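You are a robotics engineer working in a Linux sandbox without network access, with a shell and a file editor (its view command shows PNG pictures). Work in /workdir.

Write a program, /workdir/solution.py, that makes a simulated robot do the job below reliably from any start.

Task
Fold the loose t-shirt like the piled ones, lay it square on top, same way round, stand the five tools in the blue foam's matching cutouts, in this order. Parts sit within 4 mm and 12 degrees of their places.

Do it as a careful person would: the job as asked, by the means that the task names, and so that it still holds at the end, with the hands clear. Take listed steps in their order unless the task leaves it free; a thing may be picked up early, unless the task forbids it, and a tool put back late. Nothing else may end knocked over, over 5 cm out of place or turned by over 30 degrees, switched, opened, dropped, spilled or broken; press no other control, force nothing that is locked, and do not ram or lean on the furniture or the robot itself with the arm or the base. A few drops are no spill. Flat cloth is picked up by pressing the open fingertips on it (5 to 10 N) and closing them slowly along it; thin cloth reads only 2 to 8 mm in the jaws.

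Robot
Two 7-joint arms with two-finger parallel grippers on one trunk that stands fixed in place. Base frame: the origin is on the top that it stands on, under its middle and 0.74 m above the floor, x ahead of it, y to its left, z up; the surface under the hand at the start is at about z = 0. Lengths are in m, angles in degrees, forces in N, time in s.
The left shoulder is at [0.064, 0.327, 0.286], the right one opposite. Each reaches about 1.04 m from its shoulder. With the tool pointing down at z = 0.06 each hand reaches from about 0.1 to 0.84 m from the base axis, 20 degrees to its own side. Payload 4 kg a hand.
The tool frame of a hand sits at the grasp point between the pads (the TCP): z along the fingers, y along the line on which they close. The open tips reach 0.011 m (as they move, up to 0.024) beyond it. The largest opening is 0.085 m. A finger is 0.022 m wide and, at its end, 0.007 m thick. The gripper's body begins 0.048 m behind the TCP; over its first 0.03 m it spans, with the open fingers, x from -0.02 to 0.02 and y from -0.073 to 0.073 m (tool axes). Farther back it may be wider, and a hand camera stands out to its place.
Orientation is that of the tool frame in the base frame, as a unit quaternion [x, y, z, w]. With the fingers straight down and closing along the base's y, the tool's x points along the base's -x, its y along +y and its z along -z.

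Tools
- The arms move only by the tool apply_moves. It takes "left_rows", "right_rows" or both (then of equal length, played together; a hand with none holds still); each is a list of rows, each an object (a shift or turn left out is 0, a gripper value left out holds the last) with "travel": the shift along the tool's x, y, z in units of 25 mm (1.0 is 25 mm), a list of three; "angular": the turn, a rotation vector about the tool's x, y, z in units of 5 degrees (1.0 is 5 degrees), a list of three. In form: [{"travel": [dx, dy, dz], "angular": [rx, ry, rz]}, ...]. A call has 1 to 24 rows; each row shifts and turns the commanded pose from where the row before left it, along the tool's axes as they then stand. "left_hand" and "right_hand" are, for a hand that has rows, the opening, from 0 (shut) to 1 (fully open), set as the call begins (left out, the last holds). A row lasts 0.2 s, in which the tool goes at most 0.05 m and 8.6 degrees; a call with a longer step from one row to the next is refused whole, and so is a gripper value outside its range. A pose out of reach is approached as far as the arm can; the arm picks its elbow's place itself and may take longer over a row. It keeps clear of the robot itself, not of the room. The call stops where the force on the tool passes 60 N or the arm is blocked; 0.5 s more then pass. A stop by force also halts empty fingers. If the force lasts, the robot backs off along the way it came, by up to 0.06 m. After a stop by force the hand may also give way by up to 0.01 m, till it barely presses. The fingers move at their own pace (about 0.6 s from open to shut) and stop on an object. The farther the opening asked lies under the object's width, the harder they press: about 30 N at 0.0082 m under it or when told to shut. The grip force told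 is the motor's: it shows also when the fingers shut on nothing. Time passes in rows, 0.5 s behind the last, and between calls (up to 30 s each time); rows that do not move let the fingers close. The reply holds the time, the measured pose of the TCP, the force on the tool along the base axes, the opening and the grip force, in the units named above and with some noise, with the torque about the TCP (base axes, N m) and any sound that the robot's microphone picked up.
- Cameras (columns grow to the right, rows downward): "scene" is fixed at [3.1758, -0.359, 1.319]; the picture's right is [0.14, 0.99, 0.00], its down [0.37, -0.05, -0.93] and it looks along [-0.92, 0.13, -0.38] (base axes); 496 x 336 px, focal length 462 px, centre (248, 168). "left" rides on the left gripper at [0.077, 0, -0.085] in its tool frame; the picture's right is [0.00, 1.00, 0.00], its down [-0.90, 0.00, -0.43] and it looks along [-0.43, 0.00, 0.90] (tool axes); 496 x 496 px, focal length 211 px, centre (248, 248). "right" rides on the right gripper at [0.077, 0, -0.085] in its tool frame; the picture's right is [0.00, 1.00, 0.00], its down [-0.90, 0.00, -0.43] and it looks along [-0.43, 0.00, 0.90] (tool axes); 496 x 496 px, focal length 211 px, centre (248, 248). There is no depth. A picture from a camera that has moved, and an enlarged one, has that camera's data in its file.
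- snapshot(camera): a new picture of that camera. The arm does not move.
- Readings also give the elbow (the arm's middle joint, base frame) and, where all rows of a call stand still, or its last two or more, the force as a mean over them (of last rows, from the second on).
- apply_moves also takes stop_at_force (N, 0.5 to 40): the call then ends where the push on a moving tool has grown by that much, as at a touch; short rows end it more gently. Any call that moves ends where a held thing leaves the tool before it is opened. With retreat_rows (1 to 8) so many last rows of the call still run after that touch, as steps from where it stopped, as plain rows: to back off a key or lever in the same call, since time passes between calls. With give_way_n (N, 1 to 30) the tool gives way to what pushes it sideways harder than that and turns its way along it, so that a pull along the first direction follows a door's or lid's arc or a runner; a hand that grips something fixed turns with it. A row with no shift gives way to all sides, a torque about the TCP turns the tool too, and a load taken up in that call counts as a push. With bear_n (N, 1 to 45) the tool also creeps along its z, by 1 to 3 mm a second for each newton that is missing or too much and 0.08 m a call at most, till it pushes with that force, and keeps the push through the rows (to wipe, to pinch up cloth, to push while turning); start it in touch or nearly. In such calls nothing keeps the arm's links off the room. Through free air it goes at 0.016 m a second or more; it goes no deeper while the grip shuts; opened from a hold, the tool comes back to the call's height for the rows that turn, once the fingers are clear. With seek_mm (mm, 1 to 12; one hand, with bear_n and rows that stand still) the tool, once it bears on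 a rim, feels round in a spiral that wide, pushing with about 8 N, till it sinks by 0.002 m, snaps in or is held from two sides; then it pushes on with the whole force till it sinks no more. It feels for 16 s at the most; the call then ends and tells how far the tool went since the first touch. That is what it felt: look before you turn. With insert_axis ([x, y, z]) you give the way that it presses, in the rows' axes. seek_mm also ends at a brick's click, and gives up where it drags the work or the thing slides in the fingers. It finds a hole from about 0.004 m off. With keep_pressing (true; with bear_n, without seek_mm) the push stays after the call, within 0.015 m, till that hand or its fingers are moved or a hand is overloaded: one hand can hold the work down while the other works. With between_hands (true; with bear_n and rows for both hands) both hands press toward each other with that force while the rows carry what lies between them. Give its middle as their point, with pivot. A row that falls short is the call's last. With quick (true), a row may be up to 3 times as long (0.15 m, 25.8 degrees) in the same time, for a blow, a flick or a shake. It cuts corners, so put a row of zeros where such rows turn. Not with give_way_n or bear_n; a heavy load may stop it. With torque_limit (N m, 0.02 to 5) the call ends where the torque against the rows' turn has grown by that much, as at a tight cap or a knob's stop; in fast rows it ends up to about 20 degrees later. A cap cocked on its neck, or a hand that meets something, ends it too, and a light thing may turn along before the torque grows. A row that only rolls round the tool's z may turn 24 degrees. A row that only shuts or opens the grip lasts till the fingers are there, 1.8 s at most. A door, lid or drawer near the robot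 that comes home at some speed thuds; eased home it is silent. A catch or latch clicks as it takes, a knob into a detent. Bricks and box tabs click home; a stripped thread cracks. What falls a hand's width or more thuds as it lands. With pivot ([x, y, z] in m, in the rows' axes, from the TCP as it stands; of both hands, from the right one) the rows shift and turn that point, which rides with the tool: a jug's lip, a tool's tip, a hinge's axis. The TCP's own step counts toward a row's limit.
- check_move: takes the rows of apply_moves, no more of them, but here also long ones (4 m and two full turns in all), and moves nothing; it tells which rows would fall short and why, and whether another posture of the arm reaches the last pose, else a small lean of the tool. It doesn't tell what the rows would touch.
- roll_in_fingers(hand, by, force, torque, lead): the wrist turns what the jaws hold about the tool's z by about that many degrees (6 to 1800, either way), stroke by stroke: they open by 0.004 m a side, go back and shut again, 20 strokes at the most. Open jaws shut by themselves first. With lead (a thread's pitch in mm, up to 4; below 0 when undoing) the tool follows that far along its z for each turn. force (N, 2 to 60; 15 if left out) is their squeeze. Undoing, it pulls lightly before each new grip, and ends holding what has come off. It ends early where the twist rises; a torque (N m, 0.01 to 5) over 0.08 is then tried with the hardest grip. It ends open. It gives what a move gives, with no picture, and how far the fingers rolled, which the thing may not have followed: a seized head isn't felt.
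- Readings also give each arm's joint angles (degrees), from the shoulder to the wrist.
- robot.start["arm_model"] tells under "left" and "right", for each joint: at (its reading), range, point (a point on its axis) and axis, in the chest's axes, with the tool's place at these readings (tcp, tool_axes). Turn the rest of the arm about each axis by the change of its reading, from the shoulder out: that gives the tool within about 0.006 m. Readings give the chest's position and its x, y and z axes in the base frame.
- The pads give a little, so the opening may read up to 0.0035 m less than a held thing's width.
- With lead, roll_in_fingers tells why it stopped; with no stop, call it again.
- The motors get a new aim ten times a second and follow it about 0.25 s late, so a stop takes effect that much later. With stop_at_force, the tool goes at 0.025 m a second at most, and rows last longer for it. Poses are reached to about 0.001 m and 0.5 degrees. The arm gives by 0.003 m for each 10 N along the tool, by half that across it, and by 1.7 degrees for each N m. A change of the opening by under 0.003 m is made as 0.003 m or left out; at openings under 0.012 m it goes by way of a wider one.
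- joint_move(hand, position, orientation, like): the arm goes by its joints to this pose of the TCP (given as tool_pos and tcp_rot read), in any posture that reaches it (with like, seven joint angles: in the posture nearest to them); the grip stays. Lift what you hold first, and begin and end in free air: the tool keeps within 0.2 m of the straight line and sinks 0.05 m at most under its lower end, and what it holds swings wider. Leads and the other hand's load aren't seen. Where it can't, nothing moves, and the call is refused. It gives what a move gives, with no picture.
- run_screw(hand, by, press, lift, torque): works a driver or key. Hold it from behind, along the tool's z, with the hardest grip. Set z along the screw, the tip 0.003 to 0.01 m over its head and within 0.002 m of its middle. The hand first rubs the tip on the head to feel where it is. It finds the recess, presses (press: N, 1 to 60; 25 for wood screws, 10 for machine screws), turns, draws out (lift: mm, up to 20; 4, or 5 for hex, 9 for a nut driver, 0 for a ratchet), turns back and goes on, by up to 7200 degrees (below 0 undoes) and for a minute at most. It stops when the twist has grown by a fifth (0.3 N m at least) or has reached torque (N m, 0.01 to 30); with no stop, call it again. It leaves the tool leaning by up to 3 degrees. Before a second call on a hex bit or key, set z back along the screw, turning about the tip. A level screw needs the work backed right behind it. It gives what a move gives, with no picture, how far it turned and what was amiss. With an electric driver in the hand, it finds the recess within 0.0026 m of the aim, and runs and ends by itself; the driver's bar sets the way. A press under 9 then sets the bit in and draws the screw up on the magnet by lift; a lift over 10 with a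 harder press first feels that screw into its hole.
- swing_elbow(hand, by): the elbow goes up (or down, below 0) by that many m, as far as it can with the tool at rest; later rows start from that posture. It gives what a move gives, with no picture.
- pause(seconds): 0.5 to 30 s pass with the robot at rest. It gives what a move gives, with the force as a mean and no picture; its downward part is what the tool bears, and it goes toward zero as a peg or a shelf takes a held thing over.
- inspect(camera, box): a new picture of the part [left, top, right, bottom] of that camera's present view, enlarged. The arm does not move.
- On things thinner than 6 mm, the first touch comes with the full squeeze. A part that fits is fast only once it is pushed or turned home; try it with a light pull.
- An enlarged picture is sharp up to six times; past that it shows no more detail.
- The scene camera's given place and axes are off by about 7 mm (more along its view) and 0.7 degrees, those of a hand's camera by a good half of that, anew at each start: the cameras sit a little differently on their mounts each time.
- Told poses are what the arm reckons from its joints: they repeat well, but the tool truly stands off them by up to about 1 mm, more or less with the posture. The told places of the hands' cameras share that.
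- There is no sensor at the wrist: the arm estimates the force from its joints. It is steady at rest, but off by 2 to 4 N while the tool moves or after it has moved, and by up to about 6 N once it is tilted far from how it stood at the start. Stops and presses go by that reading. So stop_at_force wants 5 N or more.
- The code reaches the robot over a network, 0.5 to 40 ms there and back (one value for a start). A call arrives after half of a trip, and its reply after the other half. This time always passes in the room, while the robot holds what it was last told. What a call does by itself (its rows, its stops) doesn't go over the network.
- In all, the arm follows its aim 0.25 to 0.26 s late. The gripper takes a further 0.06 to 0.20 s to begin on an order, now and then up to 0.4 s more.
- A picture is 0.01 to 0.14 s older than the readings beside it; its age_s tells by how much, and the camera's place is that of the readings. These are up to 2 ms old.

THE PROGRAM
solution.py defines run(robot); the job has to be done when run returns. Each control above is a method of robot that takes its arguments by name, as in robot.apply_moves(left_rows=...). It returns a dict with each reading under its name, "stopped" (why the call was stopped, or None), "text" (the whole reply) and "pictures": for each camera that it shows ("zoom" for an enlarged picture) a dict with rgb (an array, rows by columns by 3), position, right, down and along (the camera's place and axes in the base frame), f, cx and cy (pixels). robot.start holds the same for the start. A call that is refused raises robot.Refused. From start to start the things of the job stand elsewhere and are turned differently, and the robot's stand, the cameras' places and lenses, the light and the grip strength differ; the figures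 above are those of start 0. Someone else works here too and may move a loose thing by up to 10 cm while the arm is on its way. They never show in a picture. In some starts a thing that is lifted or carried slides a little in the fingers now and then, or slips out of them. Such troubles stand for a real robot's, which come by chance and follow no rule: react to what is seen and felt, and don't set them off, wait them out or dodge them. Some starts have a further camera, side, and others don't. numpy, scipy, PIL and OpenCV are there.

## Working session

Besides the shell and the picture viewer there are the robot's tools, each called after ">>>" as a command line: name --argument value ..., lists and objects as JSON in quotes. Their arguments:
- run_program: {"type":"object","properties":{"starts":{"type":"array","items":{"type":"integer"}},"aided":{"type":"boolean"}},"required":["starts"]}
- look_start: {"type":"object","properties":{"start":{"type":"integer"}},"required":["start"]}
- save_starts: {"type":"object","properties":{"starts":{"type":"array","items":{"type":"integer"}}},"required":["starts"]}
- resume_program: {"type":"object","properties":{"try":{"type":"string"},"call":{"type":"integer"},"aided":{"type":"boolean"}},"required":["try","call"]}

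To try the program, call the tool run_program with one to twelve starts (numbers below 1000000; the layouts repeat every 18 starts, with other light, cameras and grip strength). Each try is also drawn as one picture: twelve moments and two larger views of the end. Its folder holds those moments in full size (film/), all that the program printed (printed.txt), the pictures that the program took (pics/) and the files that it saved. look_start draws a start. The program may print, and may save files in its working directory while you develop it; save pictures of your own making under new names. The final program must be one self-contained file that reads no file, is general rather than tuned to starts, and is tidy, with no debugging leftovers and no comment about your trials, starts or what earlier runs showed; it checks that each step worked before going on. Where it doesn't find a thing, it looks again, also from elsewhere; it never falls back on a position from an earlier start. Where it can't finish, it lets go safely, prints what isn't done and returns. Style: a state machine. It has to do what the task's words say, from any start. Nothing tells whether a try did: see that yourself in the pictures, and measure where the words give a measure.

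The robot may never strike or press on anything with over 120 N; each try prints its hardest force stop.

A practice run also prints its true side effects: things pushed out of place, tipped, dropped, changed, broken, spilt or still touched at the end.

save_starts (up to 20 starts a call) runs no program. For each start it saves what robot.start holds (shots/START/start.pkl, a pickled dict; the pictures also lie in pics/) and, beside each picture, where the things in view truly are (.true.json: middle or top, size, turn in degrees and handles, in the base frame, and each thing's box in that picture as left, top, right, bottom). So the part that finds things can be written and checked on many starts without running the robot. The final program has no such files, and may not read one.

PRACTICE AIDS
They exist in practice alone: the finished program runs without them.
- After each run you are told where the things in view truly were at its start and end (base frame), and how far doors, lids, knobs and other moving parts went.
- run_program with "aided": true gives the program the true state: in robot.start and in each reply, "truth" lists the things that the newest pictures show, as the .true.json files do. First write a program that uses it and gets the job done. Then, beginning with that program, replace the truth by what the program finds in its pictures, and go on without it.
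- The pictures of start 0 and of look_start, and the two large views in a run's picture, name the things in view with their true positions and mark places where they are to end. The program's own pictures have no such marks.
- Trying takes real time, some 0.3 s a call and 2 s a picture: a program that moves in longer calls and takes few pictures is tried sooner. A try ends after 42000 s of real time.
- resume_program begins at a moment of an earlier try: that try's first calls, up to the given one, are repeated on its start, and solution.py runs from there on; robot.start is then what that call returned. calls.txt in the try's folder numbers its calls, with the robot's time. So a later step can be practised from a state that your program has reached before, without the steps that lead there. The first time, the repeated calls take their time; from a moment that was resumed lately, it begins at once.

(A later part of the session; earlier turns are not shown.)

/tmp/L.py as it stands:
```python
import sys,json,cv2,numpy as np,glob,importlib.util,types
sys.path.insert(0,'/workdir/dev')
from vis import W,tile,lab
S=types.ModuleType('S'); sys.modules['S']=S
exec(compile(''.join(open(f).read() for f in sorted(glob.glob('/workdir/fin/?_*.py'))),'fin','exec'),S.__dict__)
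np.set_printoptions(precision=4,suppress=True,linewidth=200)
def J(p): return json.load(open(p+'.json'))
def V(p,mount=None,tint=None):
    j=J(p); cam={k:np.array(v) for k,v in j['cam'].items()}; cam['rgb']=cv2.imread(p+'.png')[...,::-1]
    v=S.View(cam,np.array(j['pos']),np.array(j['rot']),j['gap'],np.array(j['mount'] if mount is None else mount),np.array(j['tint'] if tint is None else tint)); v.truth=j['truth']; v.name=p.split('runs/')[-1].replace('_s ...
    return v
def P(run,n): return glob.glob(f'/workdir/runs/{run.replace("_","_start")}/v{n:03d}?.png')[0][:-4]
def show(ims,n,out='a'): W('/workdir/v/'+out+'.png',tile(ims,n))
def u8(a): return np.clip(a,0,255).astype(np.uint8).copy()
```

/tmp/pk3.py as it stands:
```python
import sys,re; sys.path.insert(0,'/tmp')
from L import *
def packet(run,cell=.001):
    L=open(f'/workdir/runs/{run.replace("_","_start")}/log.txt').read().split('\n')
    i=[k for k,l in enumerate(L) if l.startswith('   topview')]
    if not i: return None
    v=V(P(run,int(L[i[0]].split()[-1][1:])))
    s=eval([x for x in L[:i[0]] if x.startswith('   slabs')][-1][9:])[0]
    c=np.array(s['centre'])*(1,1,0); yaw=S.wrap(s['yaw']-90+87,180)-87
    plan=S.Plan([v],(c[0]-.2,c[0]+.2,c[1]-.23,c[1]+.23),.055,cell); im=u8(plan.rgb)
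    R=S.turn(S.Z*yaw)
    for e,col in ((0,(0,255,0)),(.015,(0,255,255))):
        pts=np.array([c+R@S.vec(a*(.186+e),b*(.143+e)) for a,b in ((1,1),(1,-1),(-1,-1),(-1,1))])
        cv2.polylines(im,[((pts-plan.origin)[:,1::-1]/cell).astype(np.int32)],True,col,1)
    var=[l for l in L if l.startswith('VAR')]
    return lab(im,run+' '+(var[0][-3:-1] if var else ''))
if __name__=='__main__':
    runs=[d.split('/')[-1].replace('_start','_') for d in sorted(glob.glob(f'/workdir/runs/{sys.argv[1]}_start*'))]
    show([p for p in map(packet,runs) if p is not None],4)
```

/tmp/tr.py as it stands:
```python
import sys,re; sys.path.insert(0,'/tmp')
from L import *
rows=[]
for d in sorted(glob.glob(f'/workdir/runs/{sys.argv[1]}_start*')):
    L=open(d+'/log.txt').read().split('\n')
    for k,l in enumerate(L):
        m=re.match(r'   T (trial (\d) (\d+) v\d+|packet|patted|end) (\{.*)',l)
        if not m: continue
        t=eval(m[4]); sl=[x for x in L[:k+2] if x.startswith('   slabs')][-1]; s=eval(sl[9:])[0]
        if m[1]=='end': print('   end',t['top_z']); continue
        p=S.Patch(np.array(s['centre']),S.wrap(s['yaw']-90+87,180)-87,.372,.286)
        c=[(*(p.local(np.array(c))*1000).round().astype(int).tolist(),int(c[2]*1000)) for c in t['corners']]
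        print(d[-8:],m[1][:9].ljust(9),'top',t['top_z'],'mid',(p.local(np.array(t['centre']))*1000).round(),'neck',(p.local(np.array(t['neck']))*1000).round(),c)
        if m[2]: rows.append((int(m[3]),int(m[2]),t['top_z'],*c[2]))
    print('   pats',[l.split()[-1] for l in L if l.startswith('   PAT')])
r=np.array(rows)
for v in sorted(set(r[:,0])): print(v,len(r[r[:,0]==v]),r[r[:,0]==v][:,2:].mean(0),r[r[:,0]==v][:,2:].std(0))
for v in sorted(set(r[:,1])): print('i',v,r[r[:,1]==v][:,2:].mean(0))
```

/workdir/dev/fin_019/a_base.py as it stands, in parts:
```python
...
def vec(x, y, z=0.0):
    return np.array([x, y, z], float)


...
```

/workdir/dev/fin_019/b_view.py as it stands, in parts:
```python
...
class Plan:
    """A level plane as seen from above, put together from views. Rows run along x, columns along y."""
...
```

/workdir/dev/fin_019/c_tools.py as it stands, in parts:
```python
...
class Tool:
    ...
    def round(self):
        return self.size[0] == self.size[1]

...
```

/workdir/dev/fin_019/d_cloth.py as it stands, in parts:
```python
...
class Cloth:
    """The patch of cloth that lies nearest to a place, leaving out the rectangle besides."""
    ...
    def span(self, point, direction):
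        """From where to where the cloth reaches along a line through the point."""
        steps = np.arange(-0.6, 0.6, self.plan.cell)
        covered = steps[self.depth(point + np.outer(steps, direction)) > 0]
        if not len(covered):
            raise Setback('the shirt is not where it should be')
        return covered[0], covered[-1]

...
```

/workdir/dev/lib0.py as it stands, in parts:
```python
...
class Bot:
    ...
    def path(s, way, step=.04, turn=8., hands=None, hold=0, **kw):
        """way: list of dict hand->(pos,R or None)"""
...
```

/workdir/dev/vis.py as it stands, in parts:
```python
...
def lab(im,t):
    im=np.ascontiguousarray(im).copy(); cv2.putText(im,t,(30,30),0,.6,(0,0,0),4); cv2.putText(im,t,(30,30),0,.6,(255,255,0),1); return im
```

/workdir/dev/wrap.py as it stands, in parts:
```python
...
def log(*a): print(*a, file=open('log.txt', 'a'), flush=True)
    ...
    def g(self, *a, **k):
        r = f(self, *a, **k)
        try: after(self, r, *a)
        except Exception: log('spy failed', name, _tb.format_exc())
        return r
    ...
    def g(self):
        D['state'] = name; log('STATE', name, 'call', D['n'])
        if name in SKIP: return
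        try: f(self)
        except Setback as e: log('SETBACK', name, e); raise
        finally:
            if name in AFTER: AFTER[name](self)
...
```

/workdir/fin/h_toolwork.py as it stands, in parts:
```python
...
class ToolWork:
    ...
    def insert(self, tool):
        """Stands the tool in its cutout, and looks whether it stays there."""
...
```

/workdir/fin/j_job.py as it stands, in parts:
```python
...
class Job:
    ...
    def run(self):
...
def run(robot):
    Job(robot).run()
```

```bash
cd /workdir; python3 /tmp/pk3.py 020; python3 /tmp/tr.py 020 2>/dev/null | grep patted
```

```text
0_start1 patted    top 0.085 mid [16.  0.] neck [-146.    2.] [(-135, -143, 58), (156, -138, 50), (174, 117, 47), (-130, 145, 61)]
tart1010 patted    top 0.07 mid [18.  0.] neck [-158.   -1.] [(-154, -140, 55), (178, -138, 55), (184, 130, 44), (-142, 147, 45)]
tart1013 patted    top 0.088 mid [18. -3.] neck [-151.    3.] [(-155, -138, 51), (175, -134, 53), (174, 112, 51), (-136, 142, 49)]
tart1014 patted    top 0.079 mid [14.  0.] neck [-151.   -4.] [(-141, -144, 66), (170, -136, 59), (180, 128, 54), (-138, 148, 51)]
tart1018 patted    top 0.083 mid [17.  2.] neck [-146.   -1.] [(-129, -147, 71), (150, -138, 61), (170, 138, 51), (-138, 145, 52)]
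tart1019 patted    top 0.078 mid [18. -6.] neck [-160.    8.] [(-154, -129, 58), (172, -138, 52), (182, 126, 61), (-148, 140, 52)]
tart1020 patted    top 0.077 mid [20. -1.] neck [-160.    6.] [(-148, -135, 56), (170, -134, 56), (176, 130, 62), (-158, 131, 52)]
tart1024 patted    top 0.086 mid [12. -1.] neck [-150.    2.] [(-133, -139, 72), (159, -131, 51), (165, 128, 62), (-152, 133, 59)]
tart1025 patted    top 0.083 mid [22. -0.] neck [-156.    1.] [(-151, -141, 55), (161, -140, 53), (169, 131, 46), (-142, 147, 46)]
_start13 patted    top 0.072 mid [19.  2.] neck [-160.    6.] [(-151, -134, 53), (179, -126, 54), (187, 132, 51), (-150, 142, 53)]
0_start4 patted    top 0.084 mid [19. -8.] neck [-160.   -8.] [(-144, -136, 75), (154, -152, 56), (179, 131, 60), (-155, 137, 52)]
0_start9 patted    top 0.08 mid [21. -2.] neck [-158.   12.] [(-147, -131, 58), (157, -136, 53), (193, 125, 59), (-148, 142, 55)]
```

View /workdir/v/a.png

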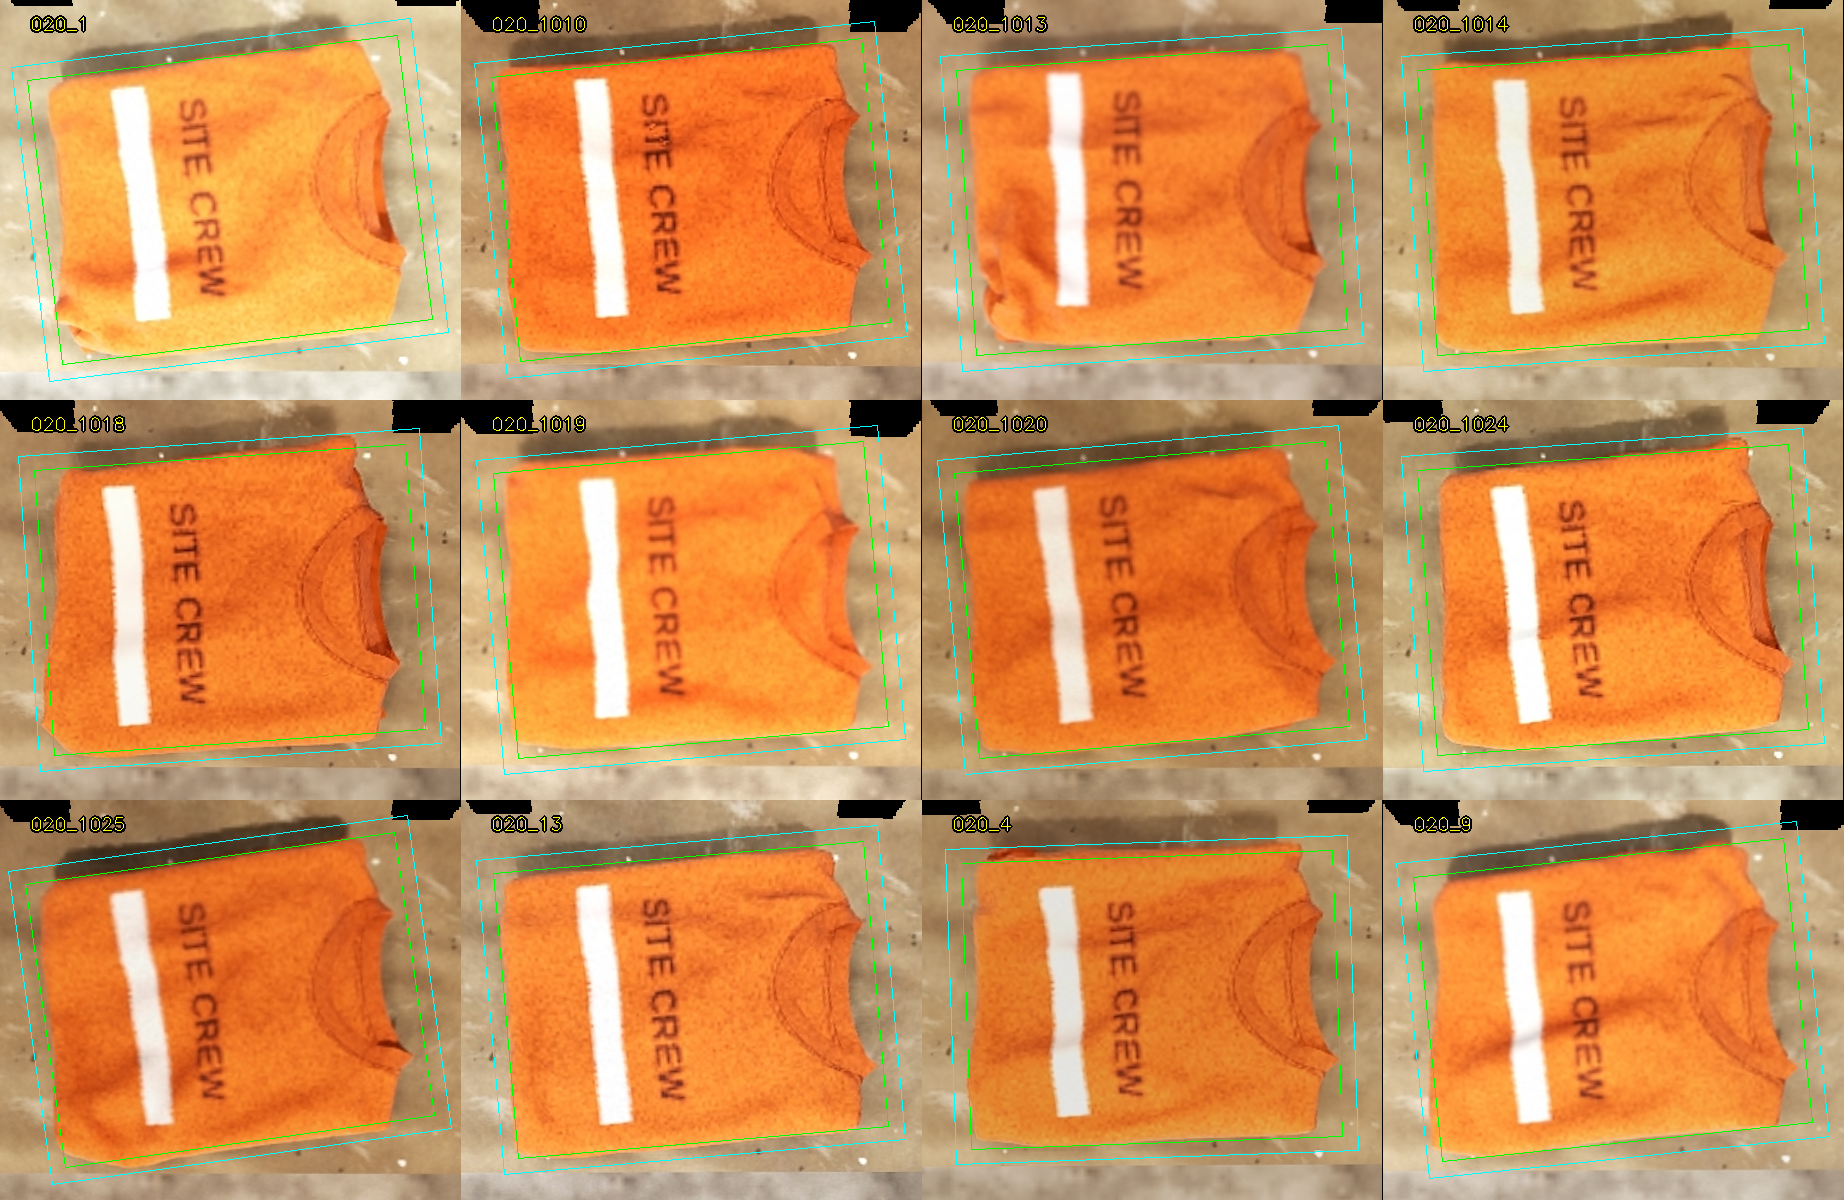

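```bash
cd /workdir; grep -m1 "slabs" runs/020_start1018/log.txt | cut -c1-700; grep "T patted" runs/020_start1018/log.txt; for r in 1 1018 1024 1010 13 1020; do echo $r; grep -E "half|collar" runs/020_start$r/log.txt | sed 's/np.float64//g; s/array//g' | cut -c1-200; done; cat /tmp/hv.py
```

```text
   slabs [{'name': 'folded crew t-shirt', 'centre': [0.422, 0.469, 0.029], 'size': [0.286, 0.372, 0.02], 'yaw': 4.0, 'tilt': 0, 'foot_top_z': [0.02, 0.039]}]
   T patted {'centre': [0.425, 0.452, 0.051], 'corners': [[0.266, 0.587, 0.071], [0.295, 0.31, 0.061], [0.572, 0.309, 0.051], [0.557, 0.617, 0.052]], 'top_z': 0.083, 'own_corners': [[0.295, 0.525, 0.049], [0.406, 0.556, 0.041], [0.376, 0.49, 0.04], [0.453, 0.512, 0.053]], 'lies_open': 0.28, 'neck': [0.411, 0.615, 0.042]}
1
   collar (([0.2657, 0.0398, 0.    ]), (-1.57714583093966))
   collar (([ 0.2128, -0.0136,  0.    ]), (0.3227193982894187))
   half (([ 0.2128, -0.0136,  0.    ]), (0.11761696070866345), (0.34600000000000086)) hem 0.09
   collar (([ 0.2127, -0.0155,  0.    ]), (0.6762733448394167))
   half (([ 0.2127, -0.0155,  0.    ]), (0.3538618591001344), (0.34500000000000086)) hem 0.07486753809550882
1018
   collar (([0.2629, 0.0349, 0.    ]), (-1.1654455717077146))
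   collar (([ 0.1935, -0.026 ,  0.    ]), (2.628617367311844))
   half (([ 0.1935, -0.026 ,  0.    ]), (1.733243350092335), (0.33600000000000085)) hem 0.09
   collar (([ 0.1933, -0.0268,  0.    ]), (2.757186953495499))
   half (([ 0.1933, -0.0268,  0.    ]), (1.7861132636603723), (0.33600000000000085)) hem 0.08063142729563512
1024
   collar (([0.2663, 0.0309, 0.    ]), (-1.096122150526002))
   collar (([ 0.2139, -0.0261,  0.    ]), (4.5062901608692245))
   half (([ 0.2139, -0.0261,  0.    ]), (2.8588793863672635), (0.34100000000000086)) hem 0.09
   collar (([ 0.2139, -0.0245,  0.    ]), (4.301809880373314))
   half (([ 0.2139, -0.0245,  0.    ]), (2.640913662540502), (0.34000000000000086)) hem 0.07867150232138137
1010
   collar (([0.2592, 0.0351, 0.    ]), (0.28404543071897637))
   collar (([ 0.2268, -0.0198,  0.    ]), (2.9744745867407993))
   half (([ 0.2268, -0.0198,  0.    ]), (1.7230301002212842), (0.3630000000000009)) hem 0.09
   collar (([ 0.2265, -0.0191,  0.    ]), (2.9762033131121206))
   half (([ 0.2265, -0.0191,  0.    ]), (1.8218614468856988), (0.3630000000000009)) hem 0.08113247881873761
13
   collar (([0.2686, 0.0266, 0.    ]), (-0.4173335896739291))
   collar (([ 0.2141, -0.0157,  0.    ]), (-0.7522905154825422))
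   half (([ 0.2141, -0.0157,  0.    ]), (-1.623422422494038), (0.3650000000000009)) hem 0.09
   collar (([ 0.2139, -0.0158,  0.    ]), (-0.7366071067713621))
   half (([ 0.2139, -0.0158,  0.    ]), (-1.516564094402547), (0.3660000000000009)) hem 0.07972265425476271
1020
   collar (([0.2725, 0.0328, 0.    ]), (-0.9986306876081721))
   collar (([ 0.2216, -0.0181,  0.    ]), (0.197528025428792))
   half (([ 0.2216, -0.0181,  0.    ]), (-0.1629064516611789), (0.3640000000000009)) hem 0.09
   collar (([ 0.2219, -0.0199,  0.    ]), (0.5410141501284457))
   half (([ 0.2219, -0.0199,  0.    ]), (0.16611975862692646), (0.3640000000000009)) hem 0.07978290210502367
import sys,re; sys.path.insert(0,'/tmp')
from L import *
ims=[]
for run in sys.argv[2:]:
    L=open(f'/workdir/runs/{run.replace("_","_start")}/log.txt').read().split('\n')
    i=[k for k,l in enumerate(L) if l.startswith('STATE lay_on_pile')][-1]
    l=[l for l in L[i:] if l.startswith('   SHIRT')][0]; n=int(l.split()[1][1:])
    plan=S.Plan([V(P(run,n-1)),V(P(run,n))],(.2,.68,-.42,.40),.005,.0014)
    ims.append(lab(u8(plan.rgb),run))
show(ims,int(sys.argv[1]))
```

```bash
cd /workdir; cat > /tmp/hl.py <<'E'
import sys,re; sys.path.insert(0,'/tmp')
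from L import *
for d in sorted(sum([glob.glob(f'/workdir/runs/{r}_start*') for r in sys.argv[1:]],[])):
    txt=open(d+'/log.txt').read().replace('np.float64','').replace('array','')
    if 'STATE halve' not in txt: continue
    part=txt[txt.rindex('STATE halve'):]; part=part[:part.index('STATE',10)]
    L=part.split('\n'); h=[l for l in L if l.startswith('   half')]
    if not h: continue
    c,yaw,length=eval(h[0][8:h[0].index('hem')])
    mv=[l for l in L if l.startswith('[') and '| l' in l and '| r' in l]
    def tips(l): return [np.array(x.split(),float) for x in re.findall(r'\| . \[(.*?)\]',l)]
    k=[i for i,l in enumerate(mv) if .1<tips(l)[0][2]<.14 and .38<tips(l)[0][0]<.46][0]
    n=int(mv[k][1:mv[k].index(']')]); run=d[14:].replace('_start','_')
    lower=S.Cloth([V(P(run,n+1)),V(P(run,n+2))],S.vec(.35,-.015),.003)
    sp=[lower.span(S.vec(0,-.015+y),S.X)[0] for y in (.138,0,-.138)]
    e=tips(mv[k+1]); t=[t for t in V(P(run,n+1)).truth if t['name']=='crew t-shirt']
    hem=[x[0] for x in t[0]['own_corners'][:2]] if t else None
    gaps=re.findall(r' g(\S+)',mv[k])
    print(run.ljust(9),'hem seen',np.round(sp,3),'true',hem,'end',round(e[0][0],3),round(e[1][0],3),'collar',round(c[0],3),'end-collar %.3f'%((e[0][0]+e[1][0])/2-c[0]),'len %.3f'%length,'fold %.3f'%(c[0]+length),'gaps',gaps)
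E
python3 /tmp/hl.py 017 019 020
```

```text
017_0     hem seen [0.302 0.292 0.294] true [0.338, 0.312] end 0.289 0.279 collar 0.224 end-collar 0.060 len 0.357 fold 0.581 gaps ['2.4', 'f29.5', '4.4', 'f4.7']
017_1     hem seen [0.288 0.283 0.284] true [0.342, 0.338] end 0.276 0.27 collar 0.211 end-collar 0.062 len 0.348 fold 0.559 gaps ['3.9', 'f3.8', '4.4', 'f3.0']
017_10    hem seen [0.293 0.29  0.294] true [0.328, 0.335] end 0.279 0.28 collar 0.216 end-collar 0.064 len 0.350 fold 0.566 gaps ['4.4', 'f6.8', '4.0', 'f4.6']
017_11    hem seen [0.304 0.302 0.3  ] true [0.358, 0.318] end 0.291 0.286 collar 0.225 end-collar 0.063 len 0.365 fold 0.590 gaps ['3.2', 'f24.7', '3.6', 'f24.7']
017_12    hem seen [0.308 0.296 0.3  ] true [0.353, 0.337] end 0.296 0.286 collar 0.224 end-collar 0.067 len 0.360 fold 0.584 gaps ['4.0', 'f29.7', '4.0', 'f4.9']
017_16    hem seen [0.293 0.288 0.292] true [0.327, 0.33] end 0.28 0.279 collar 0.212 end-collar 0.067 len 0.362 fold 0.575 gaps ['4.0', 'f32.7', '3.6', 'f33.2']
017_17    hem seen [0.299 0.288 0.292] true [0.343, 0.33] end 0.287 0.276 collar 0.213 end-collar 0.069 len 0.365 fold 0.578 gaps ['2.2', 'f36.2', '3.3', 'f35.6']
017_2     hem seen [0.294 0.283 0.292] true [0.327, 0.318] end 0.28 0.278 collar 0.212 end-collar 0.067 len 0.365 fold 0.577 gaps ['4.0', 'f12.6', '4.3', 'f4.7']
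017_6     hem seen [0.291 0.283 0.291] true [0.313, 0.333] end 0.278 0.277 collar 0.216 end-collar 0.062 len 0.357 fold 0.573 gaps ['2.9', 'f19.8', '4.7', 'f1.9']
017_61    hem seen [0.29  0.28  0.299] true [0.333, 0.371] end 0.274 0.287 collar 0.216 end-collar 0.065 len 0.351 fold 0.567 gaps ['3.6', 'f28.4', '4.8', 'f3.9']
017_8     hem seen [0.278 0.269 0.285] true [0.355, 0.37] end 0.264 0.273 collar 0.203 end-collar 0.065 len 0.344 fold 0.547 gaps ['3.9', 'f6.0', '4.4', 'f4.5']
019_0     hem seen [0.276 0.271 0.29 ] true [0.353, 0.335] end 0.261 0.279 collar 0.204 end-collar 0.066 len 0.343 fold 0.547 gaps ['3.2', 'f29.6', '4.8', 'f3.4']
019_1     hem seen [0.274 0.277 0.291] true [0.352, 0.327] end 0.258 0.279 collar 0.207 end-collar 0.061 len 0.343 fold 0.550 gaps ['4.4', 'f5.3', '3.9', 'f5.9']
019_13    hem seen [0.296 0.283 0.286] true [0.314, 0.351] end 0.283 0.27 collar 0.21 end-collar 0.066 len 0.366 fold 0.576 gaps ['2.6', 'f42.0', '3.2', 'f42.2']
019_14    hem seen [0.308 0.298 0.305] true [0.331, 0.331] end 0.294 0.291 collar 0.228 end-collar 0.064 len 0.361 fold 0.589 gaps ['3.6', 'f39.8', '4.4', 'f6.6']
019_15    hem seen [0.294 0.273 0.277] true [0.35, 0.343] end 0.283 0.261 collar 0.205 end-collar 0.067 len 0.343 fold 0.548 gaps ['2.4', 'f17.2', '4.3', 'f3.0']
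019_187   hem seen [0.297 0.277 0.287] true [0.319, 0.341] end 0.285 0.271 collar 0.212 end-collar 0.066 len 0.366 fold 0.578 gaps ['4.0', 'f21.9', '3.6', 'f21.4']
019_3     hem seen [0.312 0.301 0.302] true [0.331, 0.324] end 0.3 0.287 collar 0.225 end-collar 0.069 len 0.369 fold 0.594 gaps ['2.9', 'f34.7', '3.5', 'f34.4']
019_4     hem seen [0.306 0.29  0.287] true [0.304, 0.332] end 0.295 0.273 collar 0.224 end-collar 0.059 len 0.350 fold 0.574 gaps ['2.3', 'f35.7', '3.6', 'f36.0']
019_43    hem seen [0.295 0.29  0.292] true [0.316, 0.319] end 0.281 0.278 collar 0.212 end-collar 0.067 len 0.370 fold 0.583 gaps ['3.6', 'f43.8', '4.0', 'f11.3']
019_7     hem seen [0.281 0.277 0.289] true [0.327, 0.321] end 0.265 0.276 collar 0.208 end-collar 0.063 len 0.353 fold 0.561 gaps ['4.3', 'f5.3', '4.3', 'f5.3']
019_8     hem seen [0.291 0.282 0.299] true [0.344, 0.344] end 0.276 0.286 collar 0.215 end-collar 0.066 len 0.361 fold 0.576 gaps ['3.7', 'f32.4', '4.4', 'f5.8']
019_9     hem seen [0.298 0.286 0.292] true [0.337, 0.308] end 0.286 0.277 collar 0.218 end-collar 0.064 len 0.360 fold 0.578 gaps ['2.5', 'f35.9', '3.5', 'f36.1']
020_1     hem seen [0.284 0.282 0.288] true [0.352, 0.299] end 0.269 0.276 collar 0.213 end-collar 0.060 len 0.346 fold 0.559 gaps ['2.3', 'f19.9', '4.4', 'f3.6']
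020_1010  hem seen [0.296 0.294 0.312] true [0.339, 0.333] end 0.28 0.301 collar 0.227 end-collar 0.064 len 0.363 fold 0.590 gaps ['3.5', 'f33.2', '4.5', 'f7.3']
020_1013  hem seen [0.286 0.279 0.285] true [0.338, 0.296] end 0.273 0.271 collar 0.21 end-collar 0.062 len 0.352 fold 0.562 gaps ['2.3', 'f21.3', '4.9', 'f2.1']
020_1014  hem seen [0.296 0.284 0.298] true [0.328, 0.325] end 0.282 0.285 collar 0.222 end-collar 0.062 len 0.353 fold 0.575 gaps ['2.9', 'f15.3', '4.4', 'f4.2']
020_1018  hem seen [0.264 0.25  0.278] true [0.329, 0.349] end 0.248 0.267 collar 0.194 end-collar 0.064 len 0.336 fold 0.530 gaps ['4.8', 'f4.0', '3.2', 'f37.7']
020_1019  hem seen [0.293 0.29  0.3  ] true [0.344, 0.308] end 0.278 0.288 collar 0.22 end-collar 0.063 len 0.369 fold 0.589 gaps ['2.8', 'f41.7', '3.2', 'f41.7']
020_1020  hem seen [0.3   0.295 0.301] true [0.344, 0.333] end 0.286 0.288 collar 0.222 end-collar 0.066 len 0.364 fold 0.586 gaps ['3.9', 'f24.1', '3.6', 'f24.0']
020_1024  hem seen [0.28  0.285 0.299] true [0.337, 0.337] end 0.265 0.287 collar 0.214 end-collar 0.062 len 0.341 fold 0.555 gaps ['3.7', 'f22.9', '4.8', 'f3.0']
020_1025  hem seen [0.29  0.279 0.288] true [0.312, 0.334] end 0.277 0.274 collar 0.212 end-collar 0.064 len 0.359 fold 0.571 gaps ['3.5', 'f33.7', '4.1', 'f8.3']
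020_13    hem seen [0.296 0.291 0.29 ] true [0.299, 0.327] end 0.284 0.276 collar 0.214 end-collar 0.066 len 0.365 fold 0.579 gaps ['3.5', 'f41.9', '3.2', 'f41.5']
020_4     hem seen [0.288 0.283 0.297] true [0.34, 0.337] end 0.274 0.284 collar 0.212 end-collar 0.067 len 0.357 fold 0.569 gaps ['3.2', 'f36.3', '4.0', 'f12.5']
020_9     hem seen [0.294 0.288 0.303] true [0.331, 0.354] end 0.279 0.291 collar 0.218 end-collar 0.067 len 0.356 fold 0.574 gaps ['3.5', 'f35.9', '4.5', 'f7.0']
```

```bash
cd /workdir; cat > /tmp/hl2.py <<'E'
import sys,re; sys.path.insert(0,'/tmp')
from L import *
ims=[]
for run in sys.argv[1:]:
    d=f'/workdir/runs/{run.replace("_","_start")}'
    txt=open(d+'/log.txt').read()
    part=txt[txt.rindex('STATE halve'):]; part=part[:part.index('STATE',10)]
    L=part.split('\n'); mv=[l for l in L if l.startswith('[') and '| l' in l and '| r' in l]
    def tips(l): return [np.array(x.split(),float) for x in re.findall(r'\| . \[(.*?)\]',l)]
    k=[i for i,l in enumerate(mv) if .1<tips(l)[0][2]<.14 and .38<tips(l)[0][0]<.46][0]
    n=int(mv[k][1:mv[k].index(']')])
    sh=[l for l in L if l.startswith('   SHIRT')]; m=int(sh[-1].split()[1][1:]); m0=int(sh[0].split()[1][1:])
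    for a,b in ((m0-1,m0),(n+1,n+2),(m-1,m)):
        vs=[V(P(run,a)),V(P(run,b))]
        plan=S.Plan(vs,(.15,.65,-.40,.38),.003,.0014); im=u8(plan.rgb)
        t=[t for v in vs for t in v.truth if t['name']=='crew t-shirt'][0]
        for c in t['own_corners']+[t['neck']]: cv2.circle(im,(int((c[1]+.4)/.0014),int((c[0]-.15)/.0014)),4,(0,0,255),-1)
        print(run,a,t['own_corners'],t['neck'],t['top_z'])
        ims.append(lab(im,run))
show(ims,3)
E
python3 /tmp/hl2.py 020_1018 020_1024 020_1 020_1020 020_13
```

```text
020_1018 181 [[0.575, -0.205, 0.029], [0.557, 0.226, 0.033], [0.438, 0.258, 0.001], [0.432, -0.217, 0.001]] [0.278, 0.035, 0.002] 0.069
020_1018 200 [[0.329, -0.191, 0.002], [0.349, 0.192, 0.009], [0.483, 0.161, 0.009], [0.468, -0.226, 0.009]] [0.373, -0.02, 0.106] 0.141
020_1018 211 [[0.304, -0.178, 0.002], [0.312, 0.189, 0.002], [0.399, 0.154, 0.011], [0.4, -0.227, 0.01]] [0.215, -0.024, 0.003] 0.039
020_1024 183 [[0.58, -0.209, 0.029], [0.56, 0.216, 0.029], [0.443, 0.248, 0.001], [0.433, -0.216, 0.001]] [0.282, 0.03, 0.002] 0.061
020_1024 202 [[0.337, -0.213, 0.01], [0.337, 0.181, 0.002], [0.494, 0.165, 0.027], [0.507, -0.222, 0.015]] [0.378, -0.018, 0.1] 0.14
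020_1024 213 [[0.307, -0.208, 0.002], [0.306, 0.183, 0.001], [0.405, 0.159, 0.016], [0.436, -0.227, 0.005]] [0.237, -0.018, 0.002] 0.038
020_1 218 [[0.575, -0.199, 0.03], [0.564, 0.221, 0.027], [0.445, 0.256, 0.003], [0.425, -0.215, 0.001]] [0.281, 0.039, 0.002] 0.064
020_1 237 [[0.352, -0.225, 0.002], [0.299, 0.188, 0.008], [0.491, 0.192, 0.004], [0.491, -0.232, 0.005]] [0.365, -0.019, 0.096] 0.142
020_1 248 [[0.321, -0.221, 0.001], [0.276, 0.179, 0.002], [0.423, 0.189, 0.012], [0.419, -0.232, 0.005]] [0.245, -0.019, 0.005] 0.051
020_1020 185 [[0.576, -0.2, 0.029], [0.571, 0.225, 0.028], [0.449, 0.26, 0.001], [0.442, -0.219, 0.001]] [0.288, 0.033, 0.002] 0.065
020_1020 204 [[0.344, -0.248, 0.002], [0.333, 0.206, 0.002], [0.468, 0.182, 0.012], [0.475, -0.199, 0.016]] [0.38, -0.015, 0.091] 0.143
020_1020 215 [[0.331, -0.248, 0.002], [0.315, 0.207, 0.002], [0.414, 0.181, 0.003], [0.427, -0.201, 0.011]] [0.241, -0.017, 0.002] 0.036
020_13 181 [[0.569, -0.227, 0.017], [0.562, 0.197, 0.03], [0.442, 0.238, 0.001], [0.436, -0.228, 0.001]] [0.284, 0.026, 0.002] 0.067
020_13 196 [[0.299, -0.237, 0.006], [0.327, 0.185, 0.002], [0.5, 0.188, 0.01], [0.478, -0.214, 0.006]] [0.377, -0.015, 0.096] 0.145
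020_13 207 [[0.265, -0.239, 0.003], [0.306, 0.185, 0.002], [0.435, 0.185, 0.011], [0.412, -0.209, 0.005]] [0.233, -0.016, 0.002] 0.033
```

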